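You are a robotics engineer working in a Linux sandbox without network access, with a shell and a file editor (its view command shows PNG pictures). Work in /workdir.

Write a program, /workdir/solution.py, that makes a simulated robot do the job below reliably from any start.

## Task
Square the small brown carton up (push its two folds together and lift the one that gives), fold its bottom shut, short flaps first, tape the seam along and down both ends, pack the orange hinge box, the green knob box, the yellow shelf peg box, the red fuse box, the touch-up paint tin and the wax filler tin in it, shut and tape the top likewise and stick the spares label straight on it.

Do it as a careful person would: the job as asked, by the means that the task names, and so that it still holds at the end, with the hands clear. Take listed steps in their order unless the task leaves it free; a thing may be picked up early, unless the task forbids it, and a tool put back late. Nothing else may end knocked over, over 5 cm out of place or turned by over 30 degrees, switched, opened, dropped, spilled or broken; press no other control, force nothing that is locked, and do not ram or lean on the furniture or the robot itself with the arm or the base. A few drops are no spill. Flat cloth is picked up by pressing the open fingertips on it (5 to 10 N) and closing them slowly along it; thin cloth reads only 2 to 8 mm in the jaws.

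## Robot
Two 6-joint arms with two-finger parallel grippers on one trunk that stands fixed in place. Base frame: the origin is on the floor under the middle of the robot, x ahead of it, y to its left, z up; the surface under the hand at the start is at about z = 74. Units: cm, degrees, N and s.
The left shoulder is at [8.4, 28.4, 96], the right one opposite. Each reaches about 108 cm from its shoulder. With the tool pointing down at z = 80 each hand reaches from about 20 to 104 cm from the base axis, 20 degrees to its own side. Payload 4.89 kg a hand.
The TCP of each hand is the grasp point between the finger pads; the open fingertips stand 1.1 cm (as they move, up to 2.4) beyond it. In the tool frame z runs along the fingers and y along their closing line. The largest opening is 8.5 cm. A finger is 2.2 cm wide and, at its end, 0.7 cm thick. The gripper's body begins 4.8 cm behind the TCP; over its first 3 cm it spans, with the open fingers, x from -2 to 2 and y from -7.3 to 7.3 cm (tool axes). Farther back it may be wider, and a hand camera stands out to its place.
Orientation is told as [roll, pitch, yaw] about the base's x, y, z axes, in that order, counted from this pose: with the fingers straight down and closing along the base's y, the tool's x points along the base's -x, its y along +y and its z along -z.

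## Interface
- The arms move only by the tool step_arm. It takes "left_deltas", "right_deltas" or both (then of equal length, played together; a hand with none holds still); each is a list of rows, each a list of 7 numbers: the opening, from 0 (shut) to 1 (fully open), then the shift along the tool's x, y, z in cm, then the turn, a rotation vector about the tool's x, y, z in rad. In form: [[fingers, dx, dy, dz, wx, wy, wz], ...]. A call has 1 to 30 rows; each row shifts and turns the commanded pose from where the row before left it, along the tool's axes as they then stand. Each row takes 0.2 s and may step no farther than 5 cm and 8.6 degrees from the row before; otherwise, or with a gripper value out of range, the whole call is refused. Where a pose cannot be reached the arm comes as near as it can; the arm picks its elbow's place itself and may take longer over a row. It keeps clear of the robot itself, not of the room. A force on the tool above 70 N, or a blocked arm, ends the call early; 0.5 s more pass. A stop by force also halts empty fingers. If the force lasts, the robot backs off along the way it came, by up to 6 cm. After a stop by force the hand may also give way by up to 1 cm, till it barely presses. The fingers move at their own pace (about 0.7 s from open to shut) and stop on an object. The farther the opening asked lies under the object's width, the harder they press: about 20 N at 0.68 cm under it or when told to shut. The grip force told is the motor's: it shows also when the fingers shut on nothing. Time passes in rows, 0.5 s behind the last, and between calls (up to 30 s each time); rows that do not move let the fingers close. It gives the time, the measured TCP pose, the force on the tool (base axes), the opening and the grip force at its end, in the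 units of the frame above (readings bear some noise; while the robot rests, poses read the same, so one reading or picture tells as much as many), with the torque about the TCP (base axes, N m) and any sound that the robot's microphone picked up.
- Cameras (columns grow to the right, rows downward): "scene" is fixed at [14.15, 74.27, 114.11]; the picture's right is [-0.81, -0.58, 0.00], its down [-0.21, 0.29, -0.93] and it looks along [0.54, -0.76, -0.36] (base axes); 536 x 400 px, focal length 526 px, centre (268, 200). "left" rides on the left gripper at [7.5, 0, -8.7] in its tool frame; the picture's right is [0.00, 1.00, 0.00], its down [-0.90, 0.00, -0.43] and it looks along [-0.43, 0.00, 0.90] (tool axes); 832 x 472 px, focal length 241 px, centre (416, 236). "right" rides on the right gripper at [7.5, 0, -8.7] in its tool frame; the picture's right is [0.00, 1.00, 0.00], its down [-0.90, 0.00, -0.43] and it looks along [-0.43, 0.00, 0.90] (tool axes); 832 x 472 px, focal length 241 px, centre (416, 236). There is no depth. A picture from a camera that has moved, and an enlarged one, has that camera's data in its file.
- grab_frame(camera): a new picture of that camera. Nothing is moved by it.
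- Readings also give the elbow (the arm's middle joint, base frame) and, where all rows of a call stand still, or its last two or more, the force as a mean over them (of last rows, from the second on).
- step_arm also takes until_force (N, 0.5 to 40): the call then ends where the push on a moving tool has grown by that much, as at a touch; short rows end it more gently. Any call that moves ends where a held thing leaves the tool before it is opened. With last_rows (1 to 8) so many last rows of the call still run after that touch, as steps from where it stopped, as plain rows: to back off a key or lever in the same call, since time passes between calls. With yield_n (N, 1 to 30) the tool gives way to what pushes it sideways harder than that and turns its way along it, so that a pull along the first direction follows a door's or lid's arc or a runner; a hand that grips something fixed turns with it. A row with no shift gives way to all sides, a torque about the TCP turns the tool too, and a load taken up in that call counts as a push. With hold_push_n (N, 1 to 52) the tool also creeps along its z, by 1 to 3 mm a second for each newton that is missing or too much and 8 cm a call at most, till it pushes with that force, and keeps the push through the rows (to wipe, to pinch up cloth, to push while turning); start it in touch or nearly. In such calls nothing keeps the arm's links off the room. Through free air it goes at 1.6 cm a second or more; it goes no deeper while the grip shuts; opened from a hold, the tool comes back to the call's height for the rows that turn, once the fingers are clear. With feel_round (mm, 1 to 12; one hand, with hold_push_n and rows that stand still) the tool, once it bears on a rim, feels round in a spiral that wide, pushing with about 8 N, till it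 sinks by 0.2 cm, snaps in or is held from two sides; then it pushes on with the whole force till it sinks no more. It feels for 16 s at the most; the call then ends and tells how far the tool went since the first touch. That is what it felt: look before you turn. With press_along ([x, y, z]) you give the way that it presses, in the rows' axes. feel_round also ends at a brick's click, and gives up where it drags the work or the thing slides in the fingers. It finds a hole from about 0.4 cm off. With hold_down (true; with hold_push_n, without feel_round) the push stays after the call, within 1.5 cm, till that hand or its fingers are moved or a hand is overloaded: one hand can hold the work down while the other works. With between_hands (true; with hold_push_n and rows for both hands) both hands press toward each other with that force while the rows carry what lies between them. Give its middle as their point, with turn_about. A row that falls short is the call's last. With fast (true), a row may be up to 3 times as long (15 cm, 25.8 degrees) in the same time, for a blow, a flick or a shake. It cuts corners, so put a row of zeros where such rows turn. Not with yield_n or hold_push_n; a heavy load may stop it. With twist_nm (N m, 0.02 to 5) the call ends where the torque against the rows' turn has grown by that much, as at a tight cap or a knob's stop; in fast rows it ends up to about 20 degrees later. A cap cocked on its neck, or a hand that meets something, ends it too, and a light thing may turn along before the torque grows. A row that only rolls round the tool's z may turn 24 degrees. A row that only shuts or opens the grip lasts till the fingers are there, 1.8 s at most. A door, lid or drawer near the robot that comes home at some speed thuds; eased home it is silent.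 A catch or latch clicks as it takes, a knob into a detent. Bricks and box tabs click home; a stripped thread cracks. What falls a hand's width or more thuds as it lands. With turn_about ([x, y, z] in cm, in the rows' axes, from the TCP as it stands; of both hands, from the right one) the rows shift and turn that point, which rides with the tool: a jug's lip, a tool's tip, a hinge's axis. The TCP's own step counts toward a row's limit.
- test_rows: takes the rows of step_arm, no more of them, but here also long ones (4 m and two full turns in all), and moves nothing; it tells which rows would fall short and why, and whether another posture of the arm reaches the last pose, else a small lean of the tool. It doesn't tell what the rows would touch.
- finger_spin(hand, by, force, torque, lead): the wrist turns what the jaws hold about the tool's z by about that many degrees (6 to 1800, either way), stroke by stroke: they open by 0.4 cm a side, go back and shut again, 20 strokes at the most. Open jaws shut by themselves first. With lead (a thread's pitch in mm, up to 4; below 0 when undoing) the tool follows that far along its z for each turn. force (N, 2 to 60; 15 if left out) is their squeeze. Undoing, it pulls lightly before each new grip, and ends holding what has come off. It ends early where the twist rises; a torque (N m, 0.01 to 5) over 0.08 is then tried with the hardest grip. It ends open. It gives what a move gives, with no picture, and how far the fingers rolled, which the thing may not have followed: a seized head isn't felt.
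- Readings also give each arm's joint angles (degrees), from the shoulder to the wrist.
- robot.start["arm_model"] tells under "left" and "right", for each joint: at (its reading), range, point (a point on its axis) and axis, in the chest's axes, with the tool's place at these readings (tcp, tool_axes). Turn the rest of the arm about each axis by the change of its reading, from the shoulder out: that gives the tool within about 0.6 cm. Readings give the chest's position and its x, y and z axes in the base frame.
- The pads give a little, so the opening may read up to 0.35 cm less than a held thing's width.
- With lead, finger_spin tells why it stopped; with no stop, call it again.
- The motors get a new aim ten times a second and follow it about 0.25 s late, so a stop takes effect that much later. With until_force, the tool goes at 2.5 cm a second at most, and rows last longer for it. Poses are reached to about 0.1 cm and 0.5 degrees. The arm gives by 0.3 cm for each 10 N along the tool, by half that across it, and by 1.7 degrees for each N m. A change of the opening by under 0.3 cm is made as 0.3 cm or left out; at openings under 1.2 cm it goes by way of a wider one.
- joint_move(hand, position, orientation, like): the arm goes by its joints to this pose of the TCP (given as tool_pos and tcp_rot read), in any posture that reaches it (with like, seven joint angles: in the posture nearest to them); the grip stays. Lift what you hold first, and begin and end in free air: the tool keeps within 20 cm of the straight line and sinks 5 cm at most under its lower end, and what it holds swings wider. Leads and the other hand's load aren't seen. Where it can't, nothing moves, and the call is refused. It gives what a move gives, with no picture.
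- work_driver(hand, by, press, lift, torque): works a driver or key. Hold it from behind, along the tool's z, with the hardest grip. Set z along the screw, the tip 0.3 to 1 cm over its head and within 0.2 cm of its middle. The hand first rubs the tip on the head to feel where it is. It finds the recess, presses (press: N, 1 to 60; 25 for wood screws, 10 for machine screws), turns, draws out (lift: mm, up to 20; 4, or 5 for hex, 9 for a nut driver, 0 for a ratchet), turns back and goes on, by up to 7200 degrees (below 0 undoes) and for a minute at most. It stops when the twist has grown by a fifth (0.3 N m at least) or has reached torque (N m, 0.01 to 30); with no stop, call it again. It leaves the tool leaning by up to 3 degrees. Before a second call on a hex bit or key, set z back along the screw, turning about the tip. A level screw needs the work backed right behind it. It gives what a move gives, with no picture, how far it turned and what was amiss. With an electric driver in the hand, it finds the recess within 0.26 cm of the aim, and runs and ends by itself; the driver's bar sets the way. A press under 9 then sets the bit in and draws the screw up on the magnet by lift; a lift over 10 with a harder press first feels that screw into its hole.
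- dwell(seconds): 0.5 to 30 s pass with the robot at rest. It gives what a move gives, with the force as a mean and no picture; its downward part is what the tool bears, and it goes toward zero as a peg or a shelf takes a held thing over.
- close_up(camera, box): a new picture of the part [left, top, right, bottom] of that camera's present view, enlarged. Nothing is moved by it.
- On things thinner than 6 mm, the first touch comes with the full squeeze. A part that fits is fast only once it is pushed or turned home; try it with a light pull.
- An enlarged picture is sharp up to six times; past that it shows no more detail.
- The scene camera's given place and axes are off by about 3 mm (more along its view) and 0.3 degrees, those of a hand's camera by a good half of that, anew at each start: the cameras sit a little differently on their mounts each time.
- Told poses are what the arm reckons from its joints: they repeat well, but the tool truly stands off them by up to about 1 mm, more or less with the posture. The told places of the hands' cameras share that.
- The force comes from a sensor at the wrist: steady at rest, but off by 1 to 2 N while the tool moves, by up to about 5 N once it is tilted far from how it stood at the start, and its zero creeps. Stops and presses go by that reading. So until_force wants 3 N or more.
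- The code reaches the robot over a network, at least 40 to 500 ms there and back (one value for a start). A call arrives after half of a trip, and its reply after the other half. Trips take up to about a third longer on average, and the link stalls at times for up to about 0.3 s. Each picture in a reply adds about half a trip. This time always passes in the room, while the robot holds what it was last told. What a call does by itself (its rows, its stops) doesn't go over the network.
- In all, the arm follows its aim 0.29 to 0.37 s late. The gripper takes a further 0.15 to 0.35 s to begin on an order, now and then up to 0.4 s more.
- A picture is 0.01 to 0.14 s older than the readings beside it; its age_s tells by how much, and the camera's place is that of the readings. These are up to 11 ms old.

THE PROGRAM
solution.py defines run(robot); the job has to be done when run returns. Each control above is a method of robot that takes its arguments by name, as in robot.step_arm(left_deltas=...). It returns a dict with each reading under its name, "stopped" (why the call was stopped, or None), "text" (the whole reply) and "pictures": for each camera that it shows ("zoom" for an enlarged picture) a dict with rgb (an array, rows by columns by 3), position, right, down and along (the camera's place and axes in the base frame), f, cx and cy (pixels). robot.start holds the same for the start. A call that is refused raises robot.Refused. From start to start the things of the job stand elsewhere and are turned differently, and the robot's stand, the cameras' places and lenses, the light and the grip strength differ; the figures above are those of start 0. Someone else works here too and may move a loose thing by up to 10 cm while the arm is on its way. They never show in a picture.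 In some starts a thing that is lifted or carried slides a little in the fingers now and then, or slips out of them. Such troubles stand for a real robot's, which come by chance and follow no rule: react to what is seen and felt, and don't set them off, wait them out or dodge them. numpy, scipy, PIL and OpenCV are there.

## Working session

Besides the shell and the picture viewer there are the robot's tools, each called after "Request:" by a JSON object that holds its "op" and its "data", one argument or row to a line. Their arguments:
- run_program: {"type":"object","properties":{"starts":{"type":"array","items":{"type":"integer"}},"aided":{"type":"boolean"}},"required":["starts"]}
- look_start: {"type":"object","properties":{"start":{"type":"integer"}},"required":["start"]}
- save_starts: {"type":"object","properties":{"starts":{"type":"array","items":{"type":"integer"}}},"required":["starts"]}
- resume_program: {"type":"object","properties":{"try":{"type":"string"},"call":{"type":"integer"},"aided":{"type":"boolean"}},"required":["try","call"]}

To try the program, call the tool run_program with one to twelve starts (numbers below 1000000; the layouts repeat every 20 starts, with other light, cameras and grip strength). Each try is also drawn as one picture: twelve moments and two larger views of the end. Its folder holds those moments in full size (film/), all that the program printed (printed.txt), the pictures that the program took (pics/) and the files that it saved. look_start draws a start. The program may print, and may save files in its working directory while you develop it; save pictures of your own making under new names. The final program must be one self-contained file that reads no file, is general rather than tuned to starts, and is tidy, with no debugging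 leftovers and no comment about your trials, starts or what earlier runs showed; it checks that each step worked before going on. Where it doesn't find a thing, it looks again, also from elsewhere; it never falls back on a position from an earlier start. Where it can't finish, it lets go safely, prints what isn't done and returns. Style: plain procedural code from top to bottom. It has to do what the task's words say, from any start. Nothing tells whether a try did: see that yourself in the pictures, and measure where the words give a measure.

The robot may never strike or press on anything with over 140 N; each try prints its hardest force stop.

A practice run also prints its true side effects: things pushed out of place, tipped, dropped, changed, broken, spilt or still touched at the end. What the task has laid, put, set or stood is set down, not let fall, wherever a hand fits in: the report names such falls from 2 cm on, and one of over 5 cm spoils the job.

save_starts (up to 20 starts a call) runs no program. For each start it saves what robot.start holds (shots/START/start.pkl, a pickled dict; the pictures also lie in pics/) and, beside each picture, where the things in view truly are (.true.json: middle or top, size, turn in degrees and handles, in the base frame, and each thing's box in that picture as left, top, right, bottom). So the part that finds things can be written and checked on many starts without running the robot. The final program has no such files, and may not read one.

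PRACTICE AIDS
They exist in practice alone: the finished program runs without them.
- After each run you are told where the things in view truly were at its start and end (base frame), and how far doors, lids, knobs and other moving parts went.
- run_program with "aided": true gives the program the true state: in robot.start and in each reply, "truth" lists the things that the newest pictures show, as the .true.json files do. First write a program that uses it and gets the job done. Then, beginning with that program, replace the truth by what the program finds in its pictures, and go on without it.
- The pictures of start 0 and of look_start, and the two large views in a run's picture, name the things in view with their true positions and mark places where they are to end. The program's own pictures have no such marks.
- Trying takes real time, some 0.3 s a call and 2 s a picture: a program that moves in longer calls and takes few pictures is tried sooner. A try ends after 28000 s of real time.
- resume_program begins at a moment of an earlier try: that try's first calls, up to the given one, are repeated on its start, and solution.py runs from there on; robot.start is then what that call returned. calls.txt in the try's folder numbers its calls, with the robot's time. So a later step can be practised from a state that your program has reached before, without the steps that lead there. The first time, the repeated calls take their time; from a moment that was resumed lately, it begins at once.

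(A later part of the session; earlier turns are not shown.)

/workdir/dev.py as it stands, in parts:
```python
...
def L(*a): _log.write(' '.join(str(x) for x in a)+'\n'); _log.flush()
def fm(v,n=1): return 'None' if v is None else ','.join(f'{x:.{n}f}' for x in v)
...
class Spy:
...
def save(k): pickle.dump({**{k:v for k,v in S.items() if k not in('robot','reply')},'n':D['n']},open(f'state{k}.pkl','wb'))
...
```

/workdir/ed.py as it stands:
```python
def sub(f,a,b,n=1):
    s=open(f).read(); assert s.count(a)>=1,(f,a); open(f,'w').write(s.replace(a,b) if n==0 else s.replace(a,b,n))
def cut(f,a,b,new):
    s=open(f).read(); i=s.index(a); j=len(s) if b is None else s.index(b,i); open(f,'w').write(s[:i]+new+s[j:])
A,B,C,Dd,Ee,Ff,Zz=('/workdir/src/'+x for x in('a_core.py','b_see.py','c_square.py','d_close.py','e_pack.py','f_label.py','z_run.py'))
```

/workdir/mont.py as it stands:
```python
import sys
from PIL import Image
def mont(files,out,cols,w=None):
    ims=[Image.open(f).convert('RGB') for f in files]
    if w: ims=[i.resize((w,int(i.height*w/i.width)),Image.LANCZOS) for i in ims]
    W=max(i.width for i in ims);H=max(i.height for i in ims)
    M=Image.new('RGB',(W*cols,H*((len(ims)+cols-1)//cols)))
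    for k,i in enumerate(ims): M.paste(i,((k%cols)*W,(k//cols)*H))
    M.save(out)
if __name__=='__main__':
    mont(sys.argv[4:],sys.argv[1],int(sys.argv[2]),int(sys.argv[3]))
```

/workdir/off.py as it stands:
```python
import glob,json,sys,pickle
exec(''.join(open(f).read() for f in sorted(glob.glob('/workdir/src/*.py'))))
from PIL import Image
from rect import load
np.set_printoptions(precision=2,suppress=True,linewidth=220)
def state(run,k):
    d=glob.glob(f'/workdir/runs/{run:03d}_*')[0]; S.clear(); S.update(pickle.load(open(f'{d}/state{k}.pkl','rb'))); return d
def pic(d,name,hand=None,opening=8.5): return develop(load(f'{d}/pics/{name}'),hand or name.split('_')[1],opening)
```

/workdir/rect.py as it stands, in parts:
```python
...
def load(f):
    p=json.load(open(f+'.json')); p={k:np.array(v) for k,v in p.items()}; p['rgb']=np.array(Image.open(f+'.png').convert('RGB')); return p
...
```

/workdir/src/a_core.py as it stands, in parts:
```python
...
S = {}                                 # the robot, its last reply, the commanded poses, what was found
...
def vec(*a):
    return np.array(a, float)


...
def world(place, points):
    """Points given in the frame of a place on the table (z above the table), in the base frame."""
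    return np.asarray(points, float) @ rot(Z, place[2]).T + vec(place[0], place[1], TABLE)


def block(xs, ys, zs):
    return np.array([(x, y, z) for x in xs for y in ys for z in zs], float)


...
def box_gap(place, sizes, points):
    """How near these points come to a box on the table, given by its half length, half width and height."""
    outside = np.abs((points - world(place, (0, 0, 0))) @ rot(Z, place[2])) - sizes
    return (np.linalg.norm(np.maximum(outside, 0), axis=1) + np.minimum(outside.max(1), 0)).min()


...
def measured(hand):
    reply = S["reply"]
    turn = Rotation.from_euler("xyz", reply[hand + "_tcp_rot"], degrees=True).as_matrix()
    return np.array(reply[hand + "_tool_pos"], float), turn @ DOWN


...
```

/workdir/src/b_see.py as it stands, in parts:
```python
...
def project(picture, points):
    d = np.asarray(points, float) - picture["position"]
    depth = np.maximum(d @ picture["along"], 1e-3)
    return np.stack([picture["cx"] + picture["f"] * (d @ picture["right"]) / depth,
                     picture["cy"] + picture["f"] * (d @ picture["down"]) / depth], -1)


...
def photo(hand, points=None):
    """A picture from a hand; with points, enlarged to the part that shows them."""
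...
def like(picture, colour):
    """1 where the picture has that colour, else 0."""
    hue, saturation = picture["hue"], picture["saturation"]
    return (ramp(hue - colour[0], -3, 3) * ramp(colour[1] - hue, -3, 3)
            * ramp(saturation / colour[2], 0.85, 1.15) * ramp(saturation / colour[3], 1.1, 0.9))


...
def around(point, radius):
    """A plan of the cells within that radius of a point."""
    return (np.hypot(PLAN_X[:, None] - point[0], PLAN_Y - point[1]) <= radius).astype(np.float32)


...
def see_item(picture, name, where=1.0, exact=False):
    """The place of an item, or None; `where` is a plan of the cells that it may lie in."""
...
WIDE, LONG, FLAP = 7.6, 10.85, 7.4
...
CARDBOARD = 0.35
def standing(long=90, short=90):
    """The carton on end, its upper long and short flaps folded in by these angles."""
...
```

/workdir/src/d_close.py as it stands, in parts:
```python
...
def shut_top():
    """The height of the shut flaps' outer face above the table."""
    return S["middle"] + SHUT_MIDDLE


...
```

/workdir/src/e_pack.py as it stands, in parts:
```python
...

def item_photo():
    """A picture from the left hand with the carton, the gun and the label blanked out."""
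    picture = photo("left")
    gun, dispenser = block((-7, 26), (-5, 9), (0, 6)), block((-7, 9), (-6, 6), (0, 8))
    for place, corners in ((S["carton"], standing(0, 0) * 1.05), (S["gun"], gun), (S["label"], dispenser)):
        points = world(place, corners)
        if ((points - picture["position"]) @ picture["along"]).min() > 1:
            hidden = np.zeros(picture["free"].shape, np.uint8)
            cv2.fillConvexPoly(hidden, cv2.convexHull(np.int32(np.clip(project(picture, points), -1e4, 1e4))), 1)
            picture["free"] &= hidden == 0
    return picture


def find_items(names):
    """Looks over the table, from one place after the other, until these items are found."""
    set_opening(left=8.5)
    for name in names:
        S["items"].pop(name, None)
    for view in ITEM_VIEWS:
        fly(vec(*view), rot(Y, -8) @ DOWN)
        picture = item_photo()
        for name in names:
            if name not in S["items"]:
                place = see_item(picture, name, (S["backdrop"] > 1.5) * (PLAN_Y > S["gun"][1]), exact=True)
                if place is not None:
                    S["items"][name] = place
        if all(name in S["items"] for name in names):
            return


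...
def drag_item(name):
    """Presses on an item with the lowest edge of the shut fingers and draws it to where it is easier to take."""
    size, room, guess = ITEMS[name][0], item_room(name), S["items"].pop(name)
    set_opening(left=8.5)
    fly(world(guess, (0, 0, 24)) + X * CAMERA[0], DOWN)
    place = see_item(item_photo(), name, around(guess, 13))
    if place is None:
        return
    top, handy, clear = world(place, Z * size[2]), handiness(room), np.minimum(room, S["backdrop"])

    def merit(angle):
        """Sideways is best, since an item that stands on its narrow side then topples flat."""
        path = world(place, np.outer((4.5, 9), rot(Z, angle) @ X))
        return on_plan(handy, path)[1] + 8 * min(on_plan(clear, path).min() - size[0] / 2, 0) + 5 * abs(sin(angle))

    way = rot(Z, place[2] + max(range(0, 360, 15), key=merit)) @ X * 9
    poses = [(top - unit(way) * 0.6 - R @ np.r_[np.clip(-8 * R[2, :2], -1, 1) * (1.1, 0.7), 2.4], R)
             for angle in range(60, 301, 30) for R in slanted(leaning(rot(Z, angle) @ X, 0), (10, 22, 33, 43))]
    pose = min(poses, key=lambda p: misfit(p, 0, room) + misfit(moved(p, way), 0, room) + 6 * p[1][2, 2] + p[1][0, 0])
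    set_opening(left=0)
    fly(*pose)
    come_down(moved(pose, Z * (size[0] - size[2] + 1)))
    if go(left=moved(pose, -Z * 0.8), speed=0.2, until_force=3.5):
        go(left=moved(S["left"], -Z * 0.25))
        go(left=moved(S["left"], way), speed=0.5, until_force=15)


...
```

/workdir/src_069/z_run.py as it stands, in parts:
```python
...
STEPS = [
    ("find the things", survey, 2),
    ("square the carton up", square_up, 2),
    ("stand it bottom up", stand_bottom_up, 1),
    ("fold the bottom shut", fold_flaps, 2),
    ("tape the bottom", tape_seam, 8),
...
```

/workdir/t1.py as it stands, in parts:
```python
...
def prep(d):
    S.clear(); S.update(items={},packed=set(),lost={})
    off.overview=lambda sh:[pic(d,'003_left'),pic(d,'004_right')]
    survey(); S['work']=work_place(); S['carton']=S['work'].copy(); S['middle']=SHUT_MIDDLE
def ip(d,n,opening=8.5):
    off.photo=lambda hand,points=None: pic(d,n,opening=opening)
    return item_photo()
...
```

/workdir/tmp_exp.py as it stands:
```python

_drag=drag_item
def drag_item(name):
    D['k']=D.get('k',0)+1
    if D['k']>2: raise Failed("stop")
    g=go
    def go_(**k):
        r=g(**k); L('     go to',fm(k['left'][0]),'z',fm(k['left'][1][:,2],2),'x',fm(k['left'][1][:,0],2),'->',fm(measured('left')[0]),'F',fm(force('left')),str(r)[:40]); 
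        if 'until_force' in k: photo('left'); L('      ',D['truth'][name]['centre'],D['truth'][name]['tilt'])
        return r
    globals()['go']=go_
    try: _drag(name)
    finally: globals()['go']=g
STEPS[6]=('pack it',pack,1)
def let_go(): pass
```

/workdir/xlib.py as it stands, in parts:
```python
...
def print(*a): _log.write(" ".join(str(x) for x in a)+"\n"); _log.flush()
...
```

```bash
cd /workdir && cat > p1.py <<'E'
from ed import *
sub(Ee,'''    place = see_item(item_photo(), name, around(guess, 13))
    if place is None:
        return
''','''    place = see_item(item_photo(), name, around(guess, 13))
    place = guess if place is None else place
''')
E
python3 p1.py; python3 mk.py 7 6F353 69_113 @353
```

```text
resume runs/069_start113 call 353
```

Request:
{"op": "resume_program", "data": {
  "try": "069_start113",
  "call": 353,
  "aided": true
}}

```text
start 113: the program ran to its end; ended at 824 s after 92 calls; force stops 0; side effects: none; picture: runs/070_start113/film.png
truly, at the start (base frame, cm): small brown carton middle [75.7, 15.8, 74.2], turned -64.0 degrees; orange hinge box middle [92.5, 55.6, 75.8], turned -13.0 degrees; small brown carton inside top [71.7, 13.9, 81.6], turned -64.0 degrees; green knob box middle [78.0, 38.7, 75.8], turned -25.0 degrees; yellow shelf peg box middle [93.4, 21.1, 75.3], turned -13.0 degrees; red fuse box middle [92.7, 29.6, 75.4], turned -66.0 degrees; touch-up paint tin middle [65.8, 32.4, 76.0], turned -48.0 degrees; wax filler tin middle [90.1, 46.5, 75.2], turned -169.0 degrees; spares label middle [94.5, -33.6, 81.5], turned -100.0 degrees; small brown carton back bottom flap middle [74.2, -1.0, 75.1], turned to 0.0 degrees (shut 90.0, open 0.0); small brown carton left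 bottom flap middle [66.7, 15.1, 74.8], turned to 0.0 degrees (shut 90.0, open 0.0); small brown carton right bottom flap middle [76.0, -3.8, 74.4], turned to -0.0 degrees (shut 90.0, open 0.0); small brown carton left wall middle [74.2, 18.8, 74.8], turned to 2.0 degrees (shut 90.0, open 0.0); small brown carton front bottom flap middle [67.8, 12.0, 74.2], turned to 0.0 degrees (shut 90.0, open 0.0); blue tape gun middle [79.6, -18.5, 76.9], turned -9.0 degrees; small brown carton left top flap middle [81.7, 22.5, 74.8], turned to 0.0 degrees (shut 90.0, open 0.0)
truly, at the end (base frame, cm): small brown carton middle [66.8, 4.2, 79.2], turned 90.0 degrees; green knob box middle [77.4, 4.0, 76.5], turned -90.0 degrees; yellow shelf peg box middle [76.2, -3.0, 76.0], turned -89.0 degrees; red fuse box middle [77.7, 4.1, 79.7], turned -90.0 degrees; touch-up paint tin middle [71.0, 3.9, 80.3], turned -135.0 degrees; spares label middle [94.5, -33.6, 81.5], turned -100.0 degrees; small brown carton right top flap middle [74.1, 11.0, 84.1], turned to 87.8 degrees (shut 90.0, open 0.0); small brown carton left top flap middle [74.4, -3.0, 84.1], turned to 87.7 degrees (shut 90.0, open 0.0); small brown carton front top flap middle [69.2, 4.2, 87.1], turned to 41.6 degrees (shut 90.0, open 0.0); small brown carton right wall middle [74.2, 14.7, 79.2], turned to 91.5 degrees (shut 90.0, open 0.0); small brown carton left wall middle [74.3, -6.6, 79.2], turned to 91.5 degrees (shut 90.0, open 0.0); blue tape gun middle [79.6, -18.7, 76.9], turned -10.0 degrees; small brown carton back top flap middle [79.3, 3.9, 87.1], turned to 40.5 degrees (shut 90.0, open 0.0)
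truly, parts that move: small brown carton back bottom flap turns from 90 (shut) to 0 (open) degrees: 0 at the start, 0 to 90.3 on the way, 90.2 at the end; small brown carton left bottom flap turns from 90 (shut) to 0 (open) degrees: 0 at the start, 0 to 163.6 on the way, 89.9 at the end; small brown carton right bottom flap turns from 90 (shut) to 0 (open) degrees: -0 at the start, -0 to 163.4 on the way, 89.9 at the end; small brown carton left wall turns from 90 (shut) to 0 (open) degrees: 2 at the start, 2 to 135 on the way, 91.5 at the end; small brown carton front bottom flap turns from 90 (shut) to 0 (open) degrees: 0 at the start, 0 to 90.3 on the way, 90.2 at the end; small brown carton left top flap turns from 90 (shut) to 0 (open) degrees: 0 at the start, 0 to 153.1 on the way, 87.7 at the end; small brown carton back wall turns from 90 (shut) to 0 (open) degrees: 178 at the start, 45 to 178 on the way, 88.5 at the end; small brown carton back top flap turns from 90 (shut) to 0 (open) degrees: 0 at the start, 0 to 81.4 on the way, 40.5 at the end
The carton is packed, taped and labelled.
```

```bash
cd /workdir && cat runs/070_start113/log.txt | cut -c1-200; python3 mk.py 7 6F274 69_104 @274
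```

```text
== 6 pack it (call 353, clock 642, real 690) 
  #356 see_carton 74.31,4.02,1.11 true c 66.6,4.3,79.2 y91.0 t90 rtf=0 btf=0 ftf=1 rw=92 ltf=-0 bw=88 lw=92
  #358 see_carton 74.44,3.91,0.91 true c 66.6,4.3,79.2 y91.0 t90 rtf=0 btf=0 ftf=1 rw=92 ltf=-0 bw=88 rbf=90
  #360 see_item red None
  #360 see_item tou t0 err -0.25,-0.08,0.00
  #362 see_item red t0 err 0.77,1.08,33.75
  #366 see_item red t0 err 0.30,0.04,4.24
  #370 see_item red t0 err 0.60,1.15,47.00
   #375 MOVED red fuse box [83.0, 15.1, 75.4] [83.0, 24.1, 75.4]
  #375 drag_item red to 83.7,25.5,79.2 F 2.8,-6.2,7.1
  #378 see_item red t0 err 0.41,0.14,1.37
  #381 see_item red t0 err 0.15,0.04,0.08
  #386 take_item red span 3.0 w 2.97 o 2.38 F 15 suits True
  #388 see_carton 74.40,3.97,0.98 true c 66.6,4.3,79.2 y91.0 t90 rtf=0 btf=0 rw=92 bw=88 rbf=90 bbf=90 fbf=90
  #392 lower -0.00 F 1.2,0.1,1.4
  #395 put_in 
  #398 see_item tou t0 err 0.07,0.04,0.00
  #402 take_item tou span 4.6 w 4.56 o 4.30 F 19 suits True
  #404 see_carton 74.39,3.91,1.15 true c 66.6,4.3,79.2 y91.0 t90 rtf=0 btf=0 ftf=1 rw=92 rbf=90 bbf=90 fbf=90
  #408 lower 0.03 F 1.3,-1.9,0.2
  #411 put_in ora -3.8,0.3,2.5 y-89 t0 | gre 2.9,0.0,2.5 y-89 t0 | yel 1.6,-7.0,2.0 y-89 t0 | red 3.2,0.1,5.7 y-89 t0 | tou -3.5,0.1,6.3 y-134 t0 | wax 0.2,7.5,1.9 y-78 t0
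== 7 fold the top shut (call 412, clock 764, real 807) 
  #415 see_carton 74.30,4.00,1.56 true c 66.6,4.3,79.2 y91.0 t90 rtf=0 btf=0 ftf=1 rw=92 ltf=-0 bw=88 lw=92
  #428 see_carton 74.35,3.90,1.79 true c 66.6,4.1,79.2 y91.0 t90 rtf=87 btf=0 ftf=1 rw=92 ltf=87 bw=88 lw=92
  #439 fold_long_flaps True felt 6.4,6.1 rtf=88 btf=40 ftf=42 rw=92 ltf=88 bw=88 lw=92
== end (call 445, clock 824, real 874) 
resume runs/069_start104 call 274
```

Request:
{"op": "resume_program", "data": {
  "try": "069_start104",
  "call": 274,
  "aided": true
}}

```text
start 104: the program ran to its end; ended at 950 s after 156 calls; force stops 0; side effects: none; picture: runs/071_start104/film.png
truly, at the start (base frame, cm): small brown carton middle [63.0, 13.5, 74.2], turned -88.0 degrees; orange hinge box middle [63.0, 45.0, 75.8], turned 64.0 degrees; small brown carton inside top [58.5, 13.3, 81.6], turned -88.0 degrees; green knob box middle [73.2, 47.7, 75.8], turned -26.0 degrees; yellow shelf peg box middle [61.6, 30.5, 75.3], turned -155.0 degrees; red fuse box middle [89.6, 20.6, 75.4], turned 51.0 degrees; touch-up paint tin middle [90.5, 36.1, 76.0], turned 128.0 degrees; wax filler tin middle [87.8, 44.3, 75.2], turned -165.0 degrees; spares label middle [74.2, -39.5, 81.5], turned -90.0 degrees; small brown carton right bottom flap middle [55.3, -4.6, 74.4], turned to -0.0 degrees (shut 90.0, open 0.0); small brown carton back bottom flap middle [54.8, -1.3, 75.1], turned to 0.0 degrees (shut 90.0, open 0.0); small brown carton back wall middle [63.5, -1.0, 75.1], turned to 178.0 degrees (shut 90.0, open 0.0); small brown carton back top flap middle [72.3, -0.7, 75.1], turned to 0.0 degrees (shut 90.0, open 0.0); blue tape gun middle [71.3, -25.1, 76.9], turned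 2.0 degrees; small brown carton left bottom flap middle [54.5, 16.4, 74.8], turned to 0.0 degrees (shut 90.0, open 0.0); small brown carton front bottom flap middle [54.2, 13.1, 74.2], turned to 0.0 degrees (shut 90.0, open 0.0)
truly, at the end (base frame, cm): small brown carton middle [62.8, 3.4, 79.2], turned 90.0 degrees; orange hinge box middle [66.8, 3.2, 76.5], turned -89.0 degrees; green knob box middle [73.5, 3.4, 76.4], turned -88.0 degrees; yellow shelf peg box middle [72.0, -4.1, 76.0], turned -180.0 degrees; red fuse box middle [73.8, 3.5, 79.6], turned -88.0 degrees; touch-up paint tin middle [66.8, 3.3, 80.3], turned 46.0 degrees; spares label middle [74.2, -39.5, 81.5], turned -90.0 degrees; small brown carton left top flap middle [70.4, -3.7, 84.0], turned to 88.4 degrees (shut 90.0, open 0.0); small brown carton right top flap middle [70.0, 10.3, 83.9], turned to 90.1 degrees (shut 90.0, open 0.0); small brown carton front top flap middle [65.3, 3.4, 87.0], turned to 43.4 degrees (shut 90.0, open 0.0); blue tape gun middle [71.2, -25.2, 76.9], turned 2.0 degrees; small brown carton left wall middle [70.3, -7.4, 79.2], turned to 91.7 degrees (shut 90.0, open 0.0); small brown carton right wall middle [70.1, 13.9, 79.2], turned to 91.7 degrees (shut 90.0, open 0.0); small brown carton back top flap middle [75.1, 3.1, 87.0], turned to 42.6 degrees (shut 90.0, open 0.0); label dispenser middle [75.7, -39.5, 77.7], turned -90.0 degrees; small brown carton left bottom flap middle [70.4, -3.7, 74.6], turned to 89.8 degrees (shut 90.0, open 0.0)
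truly, parts that move: small brown carton right bottom flap turns from 90 (shut) to 0 (open) degrees: -0 at the start, -0 to 170.4 on the way, 89.9 at the end; small brown carton back bottom flap turns from 90 (shut) to 0 (open) degrees: 0 at the start, 0 to 90.4 on the way, 90.3 at the end; small brown carton back wall turns from 90 (shut) to 0 (open) degrees: 178 at the start, 45 to 178 on the way, 88.3 at the end; small brown carton back top flap turns from 90 (shut) to 0 (open) degrees: 0 at the start, 0 to 83.7 on the way, 42.6 at the end; small brown carton left bottom flap turns from 90 (shut) to 0 (open) degrees: 0 at the start, 0 to 157.2 on the way, 89.8 at the end; small brown carton front bottom flap turns from 90 (shut) to 0 (open) degrees: 0 at the start, 0 to 90.4 on the way, 90.3 at the end; small brown carton left wall turns from 90 (shut) to 0 (open) degrees: 2 at the start, 2 to 135 on the way, 91.7 at the end; small brown carton left top flap turns from 90 (shut) to 0 (open) degrees: 0 at the start, 0 to 153 on the way, 88.4 at the end
The carton is packed, taped and labelled.
```

```bash
cd /workdir && cat runs/071_start104/log.txt | cut -c1-200
```

```text
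== 6 pack it (call 274, clock 589, real 606) 
  #277 see_carton 70.24,3.36,1.15 true c 62.6,3.3,79.2 y90.0 t90 rtf=-0 ftf=1 btf=1 rw=92 ltf=0 bw=88 lw=92
  #279 see_carton 70.44,3.13,0.32 true c 62.6,3.3,79.2 y90.0 t90 rtf=-0 ftf=1 btf=1 rw=92 ltf=0 bw=88 rbf=93
  #281 see_item wax t180 err -0.28,0.10,0.00
  #281 see_item yel t0 err -0.20,0.09,0.24
  #281 see_item ora t0 err -0.25,0.17,-0.34
  #281 see_item gre t0 err -0.20,0.35,0.61
  #281 see_item red t0 err -0.12,0.16,1.06
  #281 see_item tou t0 err -0.40,0.03,0.00
  #284 see_item wax t180 err -0.01,0.16,0.00
  #288 take_item wax span 5.0 w 4.93 o 4.70 F 18 suits True
  #290 see_carton 70.33,3.08,0.84 true c 62.6,3.3,79.2 y90.0 t90 rtf=-0 ftf=1 btf=1 rw=92 ltf=0 bw=88 rbf=93
  #295 lower 0.02 F -0.4,0.5,-2.6
  #298 put_in 
  #302 see_item yel t0 err 0.08,0.12,-0.03
  #306 take_item yel span 5.5 w 5.44 o 5.20 F 9 suits True
  #308 see_carton 70.47,3.20,-0.19 true c 62.6,3.3,79.2 y90.0 t90 rtf=-0 ftf=1 rw=92 bw=88 rbf=90 fbf=90 bbf=90
  #312 lower 0.03 F 2.5,-0.1,3.0
  #315 put_in 
  #319 see_item ora t0 err -0.11,-0.06,-0.20
  #323 take_item ora span 5.0 w 4.97 o 4.70 F 10 suits True
  #325 see_carton 70.38,3.01,0.53 true c 62.7,3.3,79.2 y91.0 t90 rtf=-0 ftf=1 btf=0 rw=92 ltf=0 rbf=90 lw=92
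  #330 lower 0.01 F -1.1,0.8,0.3
  #333 put_in 
  #336 see_item gre t0 err -0.01,0.15,-0.11
  #340 take_item gre span 3.6 w 3.56 o 3.30 F 12 suits True
  #342 see_carton 70.40,3.08,0.50 true c 62.7,3.3,79.2 y91.0 t90 rtf=-0 ftf=1 btf=0 rw=92 ltf=0 rbf=90 lw=92
  #346 lower 0.60 F 1.7,0.5,-2.0
  #349 put_in 
  #352 see_item red t0 err 0.00,0.13,0.74
  #356 take_item red span 5.0 w 4.97 o 4.70 F 9 suits False
  #361 lower -0.01 F 2.0,1.1,2.8
  #366 see_item red t0 err -0.13,-0.03,-0.00
  #370 take_item red span 3.0 w 2.95 o 2.70 F 10 suits True
  #372 see_carton 70.42,3.10,0.15 true c 62.7,3.3,79.2 y91.0 t90 rtf=-0 ftf=1 rw=92 ltf=0 bw=88 rbf=90 fbf=90
  #377 lower -0.09 F 1.1,0.6,-0.2
  #380 put_in 
  #383 see_item tou t0 err -0.00,0.11,0.00
  #387 take_item tou span 4.6 w 4.57 o 4.30 F 19 suits True
  #389 see_carton 70.41,3.10,0.24 true c 62.7,3.3,79.2 y91.0 t90 rtf=-0 btf=0 rw=92 ltf=0 bw=88 rbf=90
  #393 lower 0.04 F -0.6,0.6,1.5
  #396 put_in ora -3.5,-0.2,2.5 y-88 t0 | gre 3.2,-0.1,2.4 y-87 t3 | yel 1.5,-7.6,2.0 y-180 t0 | red 3.5,0.0,5.6 y-88 t3 | tou -3.5,-0.1,6.3 y46 t0 | wax -0.1,7.5,1.9 y-77 t180
== 7 fold the top shut (call 397, clock 878, real 843) 
  #400 see_carton 70.28,3.37,0.90 true c 62.7,3.3,79.2 y91.0 t90 rtf=-0 ftf=0 btf=0 rw=92 ltf=0 bw=88 lw=92
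  #413 see_carton 70.28,3.48,1.37 true c 62.7,3.4,79.2 y91.0 t90 rtf=90 ftf=0 btf=0 rw=92 ltf=88 bw=88 lw=92
  #424 fold_long_flaps True felt 6.4,6.7 rtf=90 ftf=43 btf=43 rw=92 ltf=88 bw=88 lw=92
== end (call 430, clock 950, real 914) 
```

```bash
cd /workdir && ls runs/070_start113/pics | grep -v json | head -14 | tr '\n' ' '; cat > t2.py <<'E'
from t1 import *
import json,os
prep('runs/069_start113'); S['carton']=vec(74.31,4.02,1.11); d='runs/070_start113'
fs=[os.path.basename(f)[:-5] for f in sorted(glob.glob(d+'/pics/*_left.json'))]
n=[f for f in fs if abs(json.load(open(f'{d}/pics/{f}.json'))['position'][2]-106.7)<1][0]; print(n)
p=ip(d,n); im=p['rgb'].copy(); im[~p['free']]//=2; Image.fromarray(im[20:260,250:560]).resize((930,720)).save('v/m.png')
E
python3 t2.py
```

```text
400_right.png 402_left.png 403_right.png 405_right.png 407_left.png 409_left.png 413_left.png 418_left.png 426_left.png 429_left.png 437_right.png 447_left.png 454_right.png 462_left.png 418_left
```

View /workdir/v/m.png

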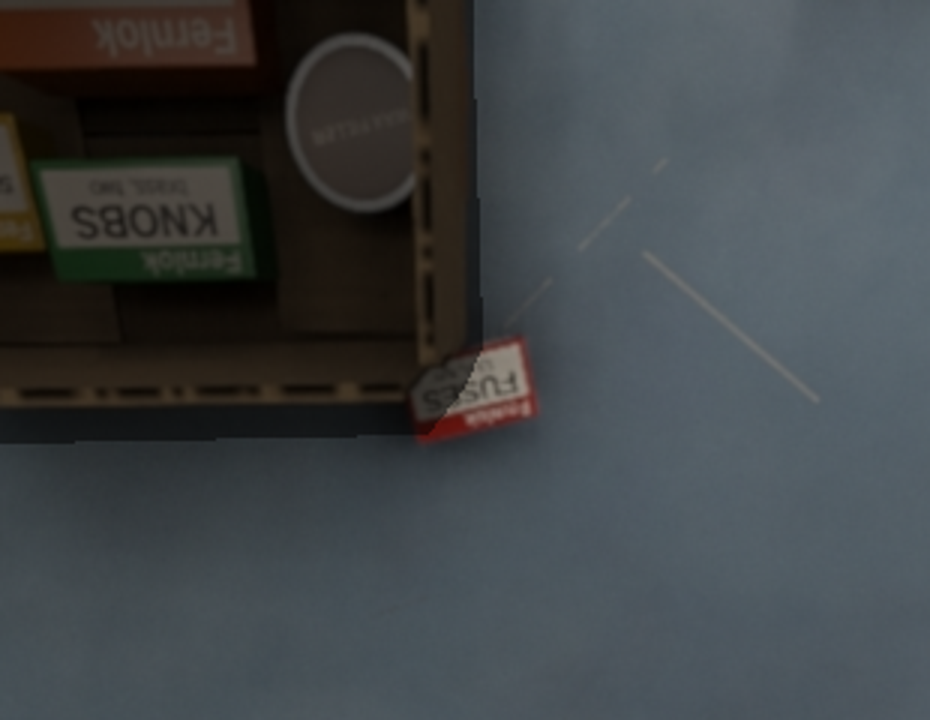

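```bash
cd /workdir && cat > p1.py <<'E'
from ed import *
cut(Ee,'def item_photo','def find_items','''def item_photo():
    """A picture from the left hand with the carton, what is in it, the gun and the label blanked out."""
    def covered(place, corners):
        points, mask = world(place, corners), np.zeros(picture["free"].shape, np.uint8)
        if ((points - picture["position"]) @ picture["along"]).min() > 1:
            cv2.fillConvexPoly(mask, cv2.convexHull(np.int32(np.clip(project(picture, points), -1e4, 1e4))), 1)
        return mask > 0

    picture = photo("left")
    card = cv2.morphologyEx(like(picture, (-80, -35, 0.12, 1)), cv2.MORPH_CLOSE, np.ones((9, 9), np.uint8)) > 0.2
    mouth = block((-WIDE, WIDE), (-LONG, LONG), (shut_top() + FLAP - CARDBOARD,))
    picture["free"] &= ~(covered(S["carton"], standing(0, 0) * 1.05) & card | covered(S["carton"], mouth)
                         | covered(S["gun"], block((-7, 26), (-5, 9), (0, 6)))
                         | covered(S["label"], block((-7, 9), (-6, 6), (0, 8))))
    return picture


''')
E
python3 p1.py; cat > t2.py <<'E'
from t1 import *
import json,os
prep('runs/069_start113'); S['carton']=vec(74.31,4.02,1.11); ims=[]
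for d,n,o in [('runs/070_start113','418_left',8.5)]+[('runs/069_start113',n,o) for n,o in (('401_left',8.5),('403_left',8.5),('407_left',5.2),('412_left',7.2),('421_left',7.2),('425_left',7.2),('430_left',7.2),('435_left',7.2))]:
    p=ip(d,n,o); pl=see_item(p,'red fuse box'); print(n,pl-vec(83,15.1,103) if pl is not None else None,see_item(p,'red fuse box',exact=True) is not None)
    im=p['rgb'].copy(); im[~p['free']]=im[~p['free']]//2+np.uint8([0,0,100]); Image.fromarray(im[:330,100:600]).save(f'v/_{len(ims)}.png'); ims.append(f'v/_{len(ims)}.png')
from mont import mont; mont(ims[:6],'v/m.png',3)
E
python3 t2.py
```

```text
418_left [0.19 0.23 2.37] True
401_left [ 0.27  0.58 15.16] True
403_left [ 0.71  1.06 32.44] True
407_left [0.17 0.02 3.78] True
412_left [0.02 0.08 0.23] True
421_left [-0.03  0.02  0.89] True
425_left [0.01 0.04 0.12] True
430_left [0.15 0.01 4.8 ] True
435_left [0.01 0.05 0.52] True
```

View /workdir/v/m.png

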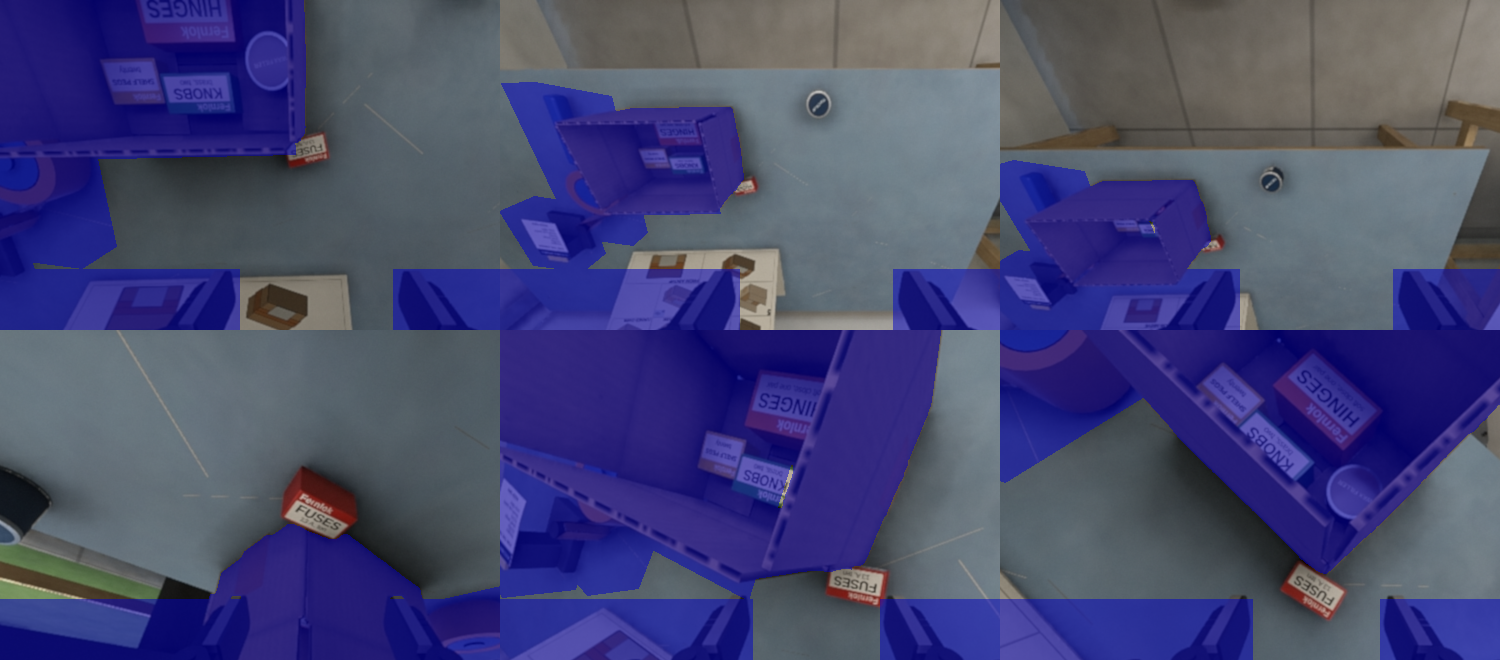

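```bash
cd /workdir
cat > tmp_exp.py <<'E'

_rng=np.random.default_rng(); _ga=Spy.__getattr__
def _getattr(s,k):
    f=_ga(s,k)
    if k!='step_arm': return f
    def g(**kw):
        ld=S['load','left']
        if ld and 'left_deltas' in kw and 'until_force' not in kw and ld['name'] not in D.setdefault('dropped',set()):
            pl=D.setdefault('plan',{}).setdefault(ld['name'],dict(gap=_rng.uniform(1,9),rows=_rng.integers(2,16) if _rng.random()<.35 else 999))
            p,R=measured('left'); rows=kw['left_deltas']
            for i,r in enumerate(rows):
                p=p+R@r[1:4]; R=R@Rotation.from_rotvec(r[4:]).as_matrix(); pl['rows']-=1
                gap=box_gap(S['carton'],(WIDE,LONG,99),p[None])
                if pl['rows']<0 or gap<pl['gap']+4.5:
                    d=np.array(r[1:4]); k_=np.clip((gap-pl['gap'])/max(np.linalg.norm(d),.1),0,1)
                    kw['left_deltas']=rows[:i+1]+[[r[0],*(d*k_).tolist(),0,0,0]]+[[1,0,0,0,0,0,0]]*3; D['dropped'].add(ld['name'])
                    L('  #%d RIG drop'%D['n'],ld['name'],fm(p),'gap %.1f'%gap); break
        return f(**kw)
    return g
Spy.__getattr__=_getattr
_take=take_item
def take_item(name):
    try: return _take(name)
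    except Failed as e:
        if 'could not be picked' in str(e):
            D['np',name]=D.get(('np',name),0)+1
            if D['np',name]>1: L('  GAVE UP',name,D['truth'].get(name,{}).get('centre')); S['packed'].add(name)
        raise
STEPS[6]=('pack it',pack,20)
E
python3 mk.py 6 x
```

```text
(no output)
```

Request:
{"op": "run_program", "data": {
  "starts": [20,21,23,24,26,27,29,31,33,35,37,38],
  "aided": true
}}

```text
start 20: the program ran to its end; ended at 1154 s after 561 calls; force stops 0; side effects: none; picture: runs/072_start20/film.png
truly, at the start (base frame, cm): small brown carton middle [63.5, 0.2, 74.2], turned -90.0 degrees; orange hinge box middle [85.9, 25.4, 75.8], turned 108.0 degrees; small brown carton inside top [59.0, 0.2, 81.6], turned -90.0 degrees; green knob box middle [52.3, 38.0, 75.8], turned -6.0 degrees; yellow shelf peg box middle [60.7, 36.8, 75.3], turned -38.0 degrees; red fuse box middle [51.3, 24.7, 75.4], turned 171.0 degrees; touch-up paint tin middle [73.4, 24.5, 76.0], turned -132.0 degrees; wax filler tin middle [61.2, 15.6, 75.2], turned 25.0 degrees; spares label middle [69.2, -49.5, 81.5], turned -90.0 degrees; small brown carton back bottom flap middle [54.7, -14.3, 75.1], turned to 0.0 degrees (shut 90.0, open 0.0); small brown carton back wall middle [63.5, -14.3, 75.1], turned to 178.0 degrees (shut 90.0, open 0.0); small brown carton right bottom flap middle [55.1, -17.5, 74.4], turned to -0.0 degrees (shut 90.0, open 0.0); small brown carton right wall middle [63.5, -17.5, 74.4], turned to 2.0 degrees (shut 90.0, open 0.0); small brown carton front bottom flap middle [54.7, 0.2, 74.2], turned to 0.0 degrees (shut 90.0, open 0.0); small brown carton left bottom flap middle [55.1, 3.5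, 74.8], turned to 0.0 degrees (shut 90.0, open 0.0); small brown carton left wall middle [63.5, 3.5, 74.8], turned to 2.0 degrees (shut 90.0, open 0.0)
truly, at the end (base frame, cm): small brown carton middle [58.8, -1.0, 79.2], turned 91.0 degrees; orange hinge box middle [62.9, -0.8, 76.5], turned 90.0 degrees; small brown carton inside top [66.2, -0.9, 74.8], turned 91.0 degrees; green knob box middle [69.6, -0.9, 76.4], turned -89.0 degrees; yellow shelf peg box middle [68.2, -7.8, 76.0], turned -92.0 degrees; red fuse box middle [69.7, -0.8, 79.6], turned 92.0 degrees; touch-up paint tin middle [62.9, -0.8, 80.3], turned 108.0 degrees; wax filler tin middle [65.6, 6.1, 75.9], turned 165.0 degrees; spares label middle [69.2, -49.5, 81.5], turned -90.0 degrees; small brown carton left top flap middle [66.3, -11.7, 87.6], turned to 0.0 degrees (shut 90.0, open 0.0); small brown carton front top flap middle [58.8, -1.0, 88.0], turned to -0.3 degrees (shut 90.0, open 0.0); small brown carton right top flap middle [66.1, 9.6, 87.6], turned to 1.4 degrees (shut 90.0, open 0.0); small brown carton left wall middle [66.3, -11.7, 79.2], turned to 90.9 degrees (shut 90.0, open 0.0); small brown carton back top flap middle [73.6, -1.0, 88.0], turned to -0.0 degrees (shut 90.0, open 0.0); blue tape gun middle [66.4, -35.1, 76.9], turned 1.0 degrees; small brown carton right wall middle [66.1, 9.7, 79.2], turned to 90.9 degrees (shut 90.0, open 0.0)
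truly, parts that move: small brown carton back bottom flap turns from 90 (shut) to 0 (open) degrees: 0 at the start, 0 to 90.3 on the way, 90.2 at the end; small brown carton back wall turns from 90 (shut) to 0 (open) degrees: 178 at the start, 45 to 178 on the way, 89.1 at the end; small brown carton right bottom flap turns from 90 (shut) to 0 (open) degrees: -0 at the start, -0 to 170.6 on the way, 89.9 at the end; small brown carton right wall turns from 90 (shut) to 0 (open) degrees: 2 at the start, 2 to 135 on the way, 90.9 at the end; small brown carton front bottom flap turns from 90 (shut) to 0 (open) degrees: 0 at the start, 0 to 90.3 on the way, 90.1 at the end; small brown carton left bottom flap turns from 90 (shut) to 0 (open) degrees: 0 at the start, 0 to 155.4 on the way, 89.9 at the end; small brown carton left wall turns from 90 (shut) to 0 (open) degrees: 2 at the start, 2 to 135 on the way, 90.9 at the end; small brown carton left top flap turns from 90 (shut) to 0 (open) degrees: 0 at the start, 0 to 0 on the way, 0 at the end
Trouble at the step 'pack it': the wax filler tin slipped out of the fingers.
Trouble at the step 'pack it': the yellow shelf peg box slipped out of the fingers.
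Trouble at the step 'pack it': the orange hinge box slipped out of the fingers.
Trouble at the step 'pack it': the green knob box slipped out of the fingers.
Trouble at the step 'pack it': the red fuse box slipped out of the fingers.
Trouble at the step 'pack it': the touch-up paint tin slipped out of the fingers.
The carton is packed, taped and labelled.

start 21: the program ran to its end; ended at 1620 s after 831 calls; force stops 0; side effects: spares hinges was dropped, not set down; touch-up paint tin was let fall 4 cm into its place; picture: runs/072_start21/film.png
truly, at the start (base frame, cm): small brown carton middle [73.5, 0.2, 74.2], turned -90.0 degrees; orange hinge box middle [60.5, 30.3, 75.8], turned 127.0 degrees; small brown carton inside top [69.0, 0.2, 81.6], turned -90.0 degrees; green knob box middle [80.8, 37.0, 75.8], turned 162.0 degrees; yellow shelf peg box middle [89.8, 5.6, 75.3], turned 47.0 degrees; red fuse box middle [68.0, 19.1, 75.4], turned 166.0 degrees; touch-up paint tin middle [78.7, 17.1, 76.0], turned -12.0 degrees; wax filler tin middle [90.7, 35.9, 75.2], turned -136.0 degrees; spares label middle [79.2, -49.5, 81.5], turned -90.0 degrees; small brown carton back bottom flap middle [64.7, -14.3, 75.1], turned to 0.0 degrees (shut 90.0, open 0.0); small brown carton back wall middle [73.5, -14.3, 75.1], turned to 178.0 degrees (shut 90.0, open 0.0); small brown carton front bottom flap middle [64.7, 0.2, 74.2], turned to 0.0 degrees (shut 90.0, open 0.0); small brown carton left bottom flap middle [65.1, 3.5, 74.8], turned to 0.0 degrees (shut 90.0, open 0.0); blue tape gun middle [76.3, -35.1, 76.9], turned 2.0 degrees; small brown carton back top flap middle [82.3, -14.3, 75.1], turned to 0.0 degrees (shut 90.0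, open 0.0); small brown carton left wall middle [73.5, 3.5, 74.8], turned to 2.0 degrees (shut 90.0, open 0.0)
truly, at the end (base frame, cm): small brown carton middle [64.8, 2.4, 79.2], turned 91.0 degrees; orange hinge box middle [67.9, 40.8, 76.5], turned -92.0 degrees; small brown carton inside top [72.2, 2.5, 74.8], turned 91.0 degrees; green knob box middle [75.8, 2.4, 76.5], turned 91.0 degrees; yellow shelf peg box middle [73.9, -5.2, 76.0], turned 180.0 degrees; red fuse box middle [75.6, 2.4, 79.7], turned 90.0 degrees; touch-up paint tin middle [67.3, 2.3, 76.4], turned -121.0 degrees; wax filler tin middle [72.4, 10.1, 75.9], turned 177.0 degrees; spares label middle [79.2, -49.5, 81.5], turned -90.0 degrees; small brown carton left top flap middle [72.4, -8.3, 87.6], turned to 0.0 degrees (shut 90.0, open 0.0); small brown carton right top flap middle [72.1, 13.0, 87.6], turned to 1.3 degrees (shut 90.0, open 0.0); small brown carton front top flap middle [64.9, 2.4, 88.0], turned to 1.2 degrees (shut 90.0, open 0.0); small brown carton left wall middle [72.4, -8.3, 79.2], turned to 91.0 degrees (shut 90.0, open 0.0); small brown carton right wall middle [72.1, 13.1, 79.2], turned to 91.0 degrees (shut 90.0, open 0.0); small brown carton back top flap middle [79.7, 2.3, 88.0], turned to -0.7 degrees (shut 90.0, open 0.0); blue tape gun middle [76.5, -34.9, 76.9], turned 2.0 degrees
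truly, parts that move: small brown carton back bottom flap turns from 90 (shut) to 0 (open) degrees: 0 at the start, 0 to 90.3 on the way, 90.3 at the end; small brown carton back wall turns from 90 (shut) to 0 (open) degrees: 178 at the start, 45 to 178 on the way, 89 at the end; small brown carton front bottom flap turns from 90 (shut) to 0 (open) degrees: 0 at the start, 0 to 90.3 on the way, 90.2 at the end; small brown carton left bottom flap turns from 90 (shut) to 0 (open) degrees: 0 at the start, 0 to 160.3 on the way, 89.9 at the end; small brown carton back top flap turns from 90 (shut) to 0 (open) degrees: 0 at the start, -0.7 to 1.2 on the way, -0.7 at the end; small brown carton left wall turns from 90 (shut) to 0 (open) degrees: 2 at the start, 2 to 135 on the way, 91 at the end; small brown carton left top flap turns from 90 (shut) to 0 (open) degrees: 0 at the start, 0 to 0 on the way, 0 at the end; small brown carton right bottom flap turns from 90 (shut) to 0 (open) degrees: -0 at the start, -0 to 164 on the way, 89.9 at the end
Trouble at the step 'pack it': the wax filler tin slipped out of the fingers.
Trouble at the step 'pack it': the yellow shelf peg box slipped out of the fingers.
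Trouble at the step 'pack it': the orange hinge box slipped out of the fingers.
Trouble at the step 'pack it': the orange hinge box could not be picked up.
Trouble at the step 'pack it': the orange hinge box could not be picked up.
Trouble at the step 'pack it': the green knob box slipped out of the fingers.
Trouble at the step 'pack it': the red fuse box slipped out of the fingers.
Trouble at the step 'pack it': the touch-up paint tin slipped out of the fingers.
The carton is packed, taped and labelled.

start 23: the program ran to its end; ended at 1354 s after 724 calls; force stops 0; side effects: spares wax on the floor; spares wax was dropped, not set down; picture: runs/072_start23/film.png
truly, at the start (base frame, cm): small brown carton middle [71.9, 0.1, 74.2], turned -90.0 degrees; orange hinge box middle [73.1, 18.4, 75.8], turned 17.0 degrees; small brown carton inside top [67.5, 0.1, 81.6], turned -90.0 degrees; green knob box middle [68.4, 28.8, 75.8], turned -98.0 degrees; yellow shelf peg box middle [85.2, 32.7, 75.3], turned -114.0 degrees; red fuse box middle [63.9, 18.2, 75.4], turned -167.0 degrees; touch-up paint tin middle [84.5, 16.4, 76.0], turned -20.0 degrees; wax filler tin middle [97.4, 32.5, 75.2], turned 23.0 degrees; spares label middle [89.5, -52.2, 81.5], turned -51.0 degrees; small brown carton right bottom flap middle [63.7, -17.7, 74.4], turned to -0.0 degrees (shut 90.0, open 0.0); small brown carton back bottom flap middle [63.3, -14.5, 75.1], turned to 0.0 degrees (shut 90.0, open 0.0); small brown carton back wall middle [72.0, -14.4, 75.1], turned to 178.0 degrees (shut 90.0, open 0.0); blue tape gun middle [76.5, -35.8, 76.9], turned -1.0 degrees; small brown carton back top flap middle [80.8, -14.4, 75.1], turned to 0.0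 degrees (shut 90.0, open 0.0); small brown carton front bottom flap middle [63.2, 0.0, 74.2], turned to 0.0 degrees (shut 90.0, open 0.0); small brown carton left bottom flap middle [63.6, 3.3, 74.8], turned to 0.0 degrees (shut 90.0, open 0.0)
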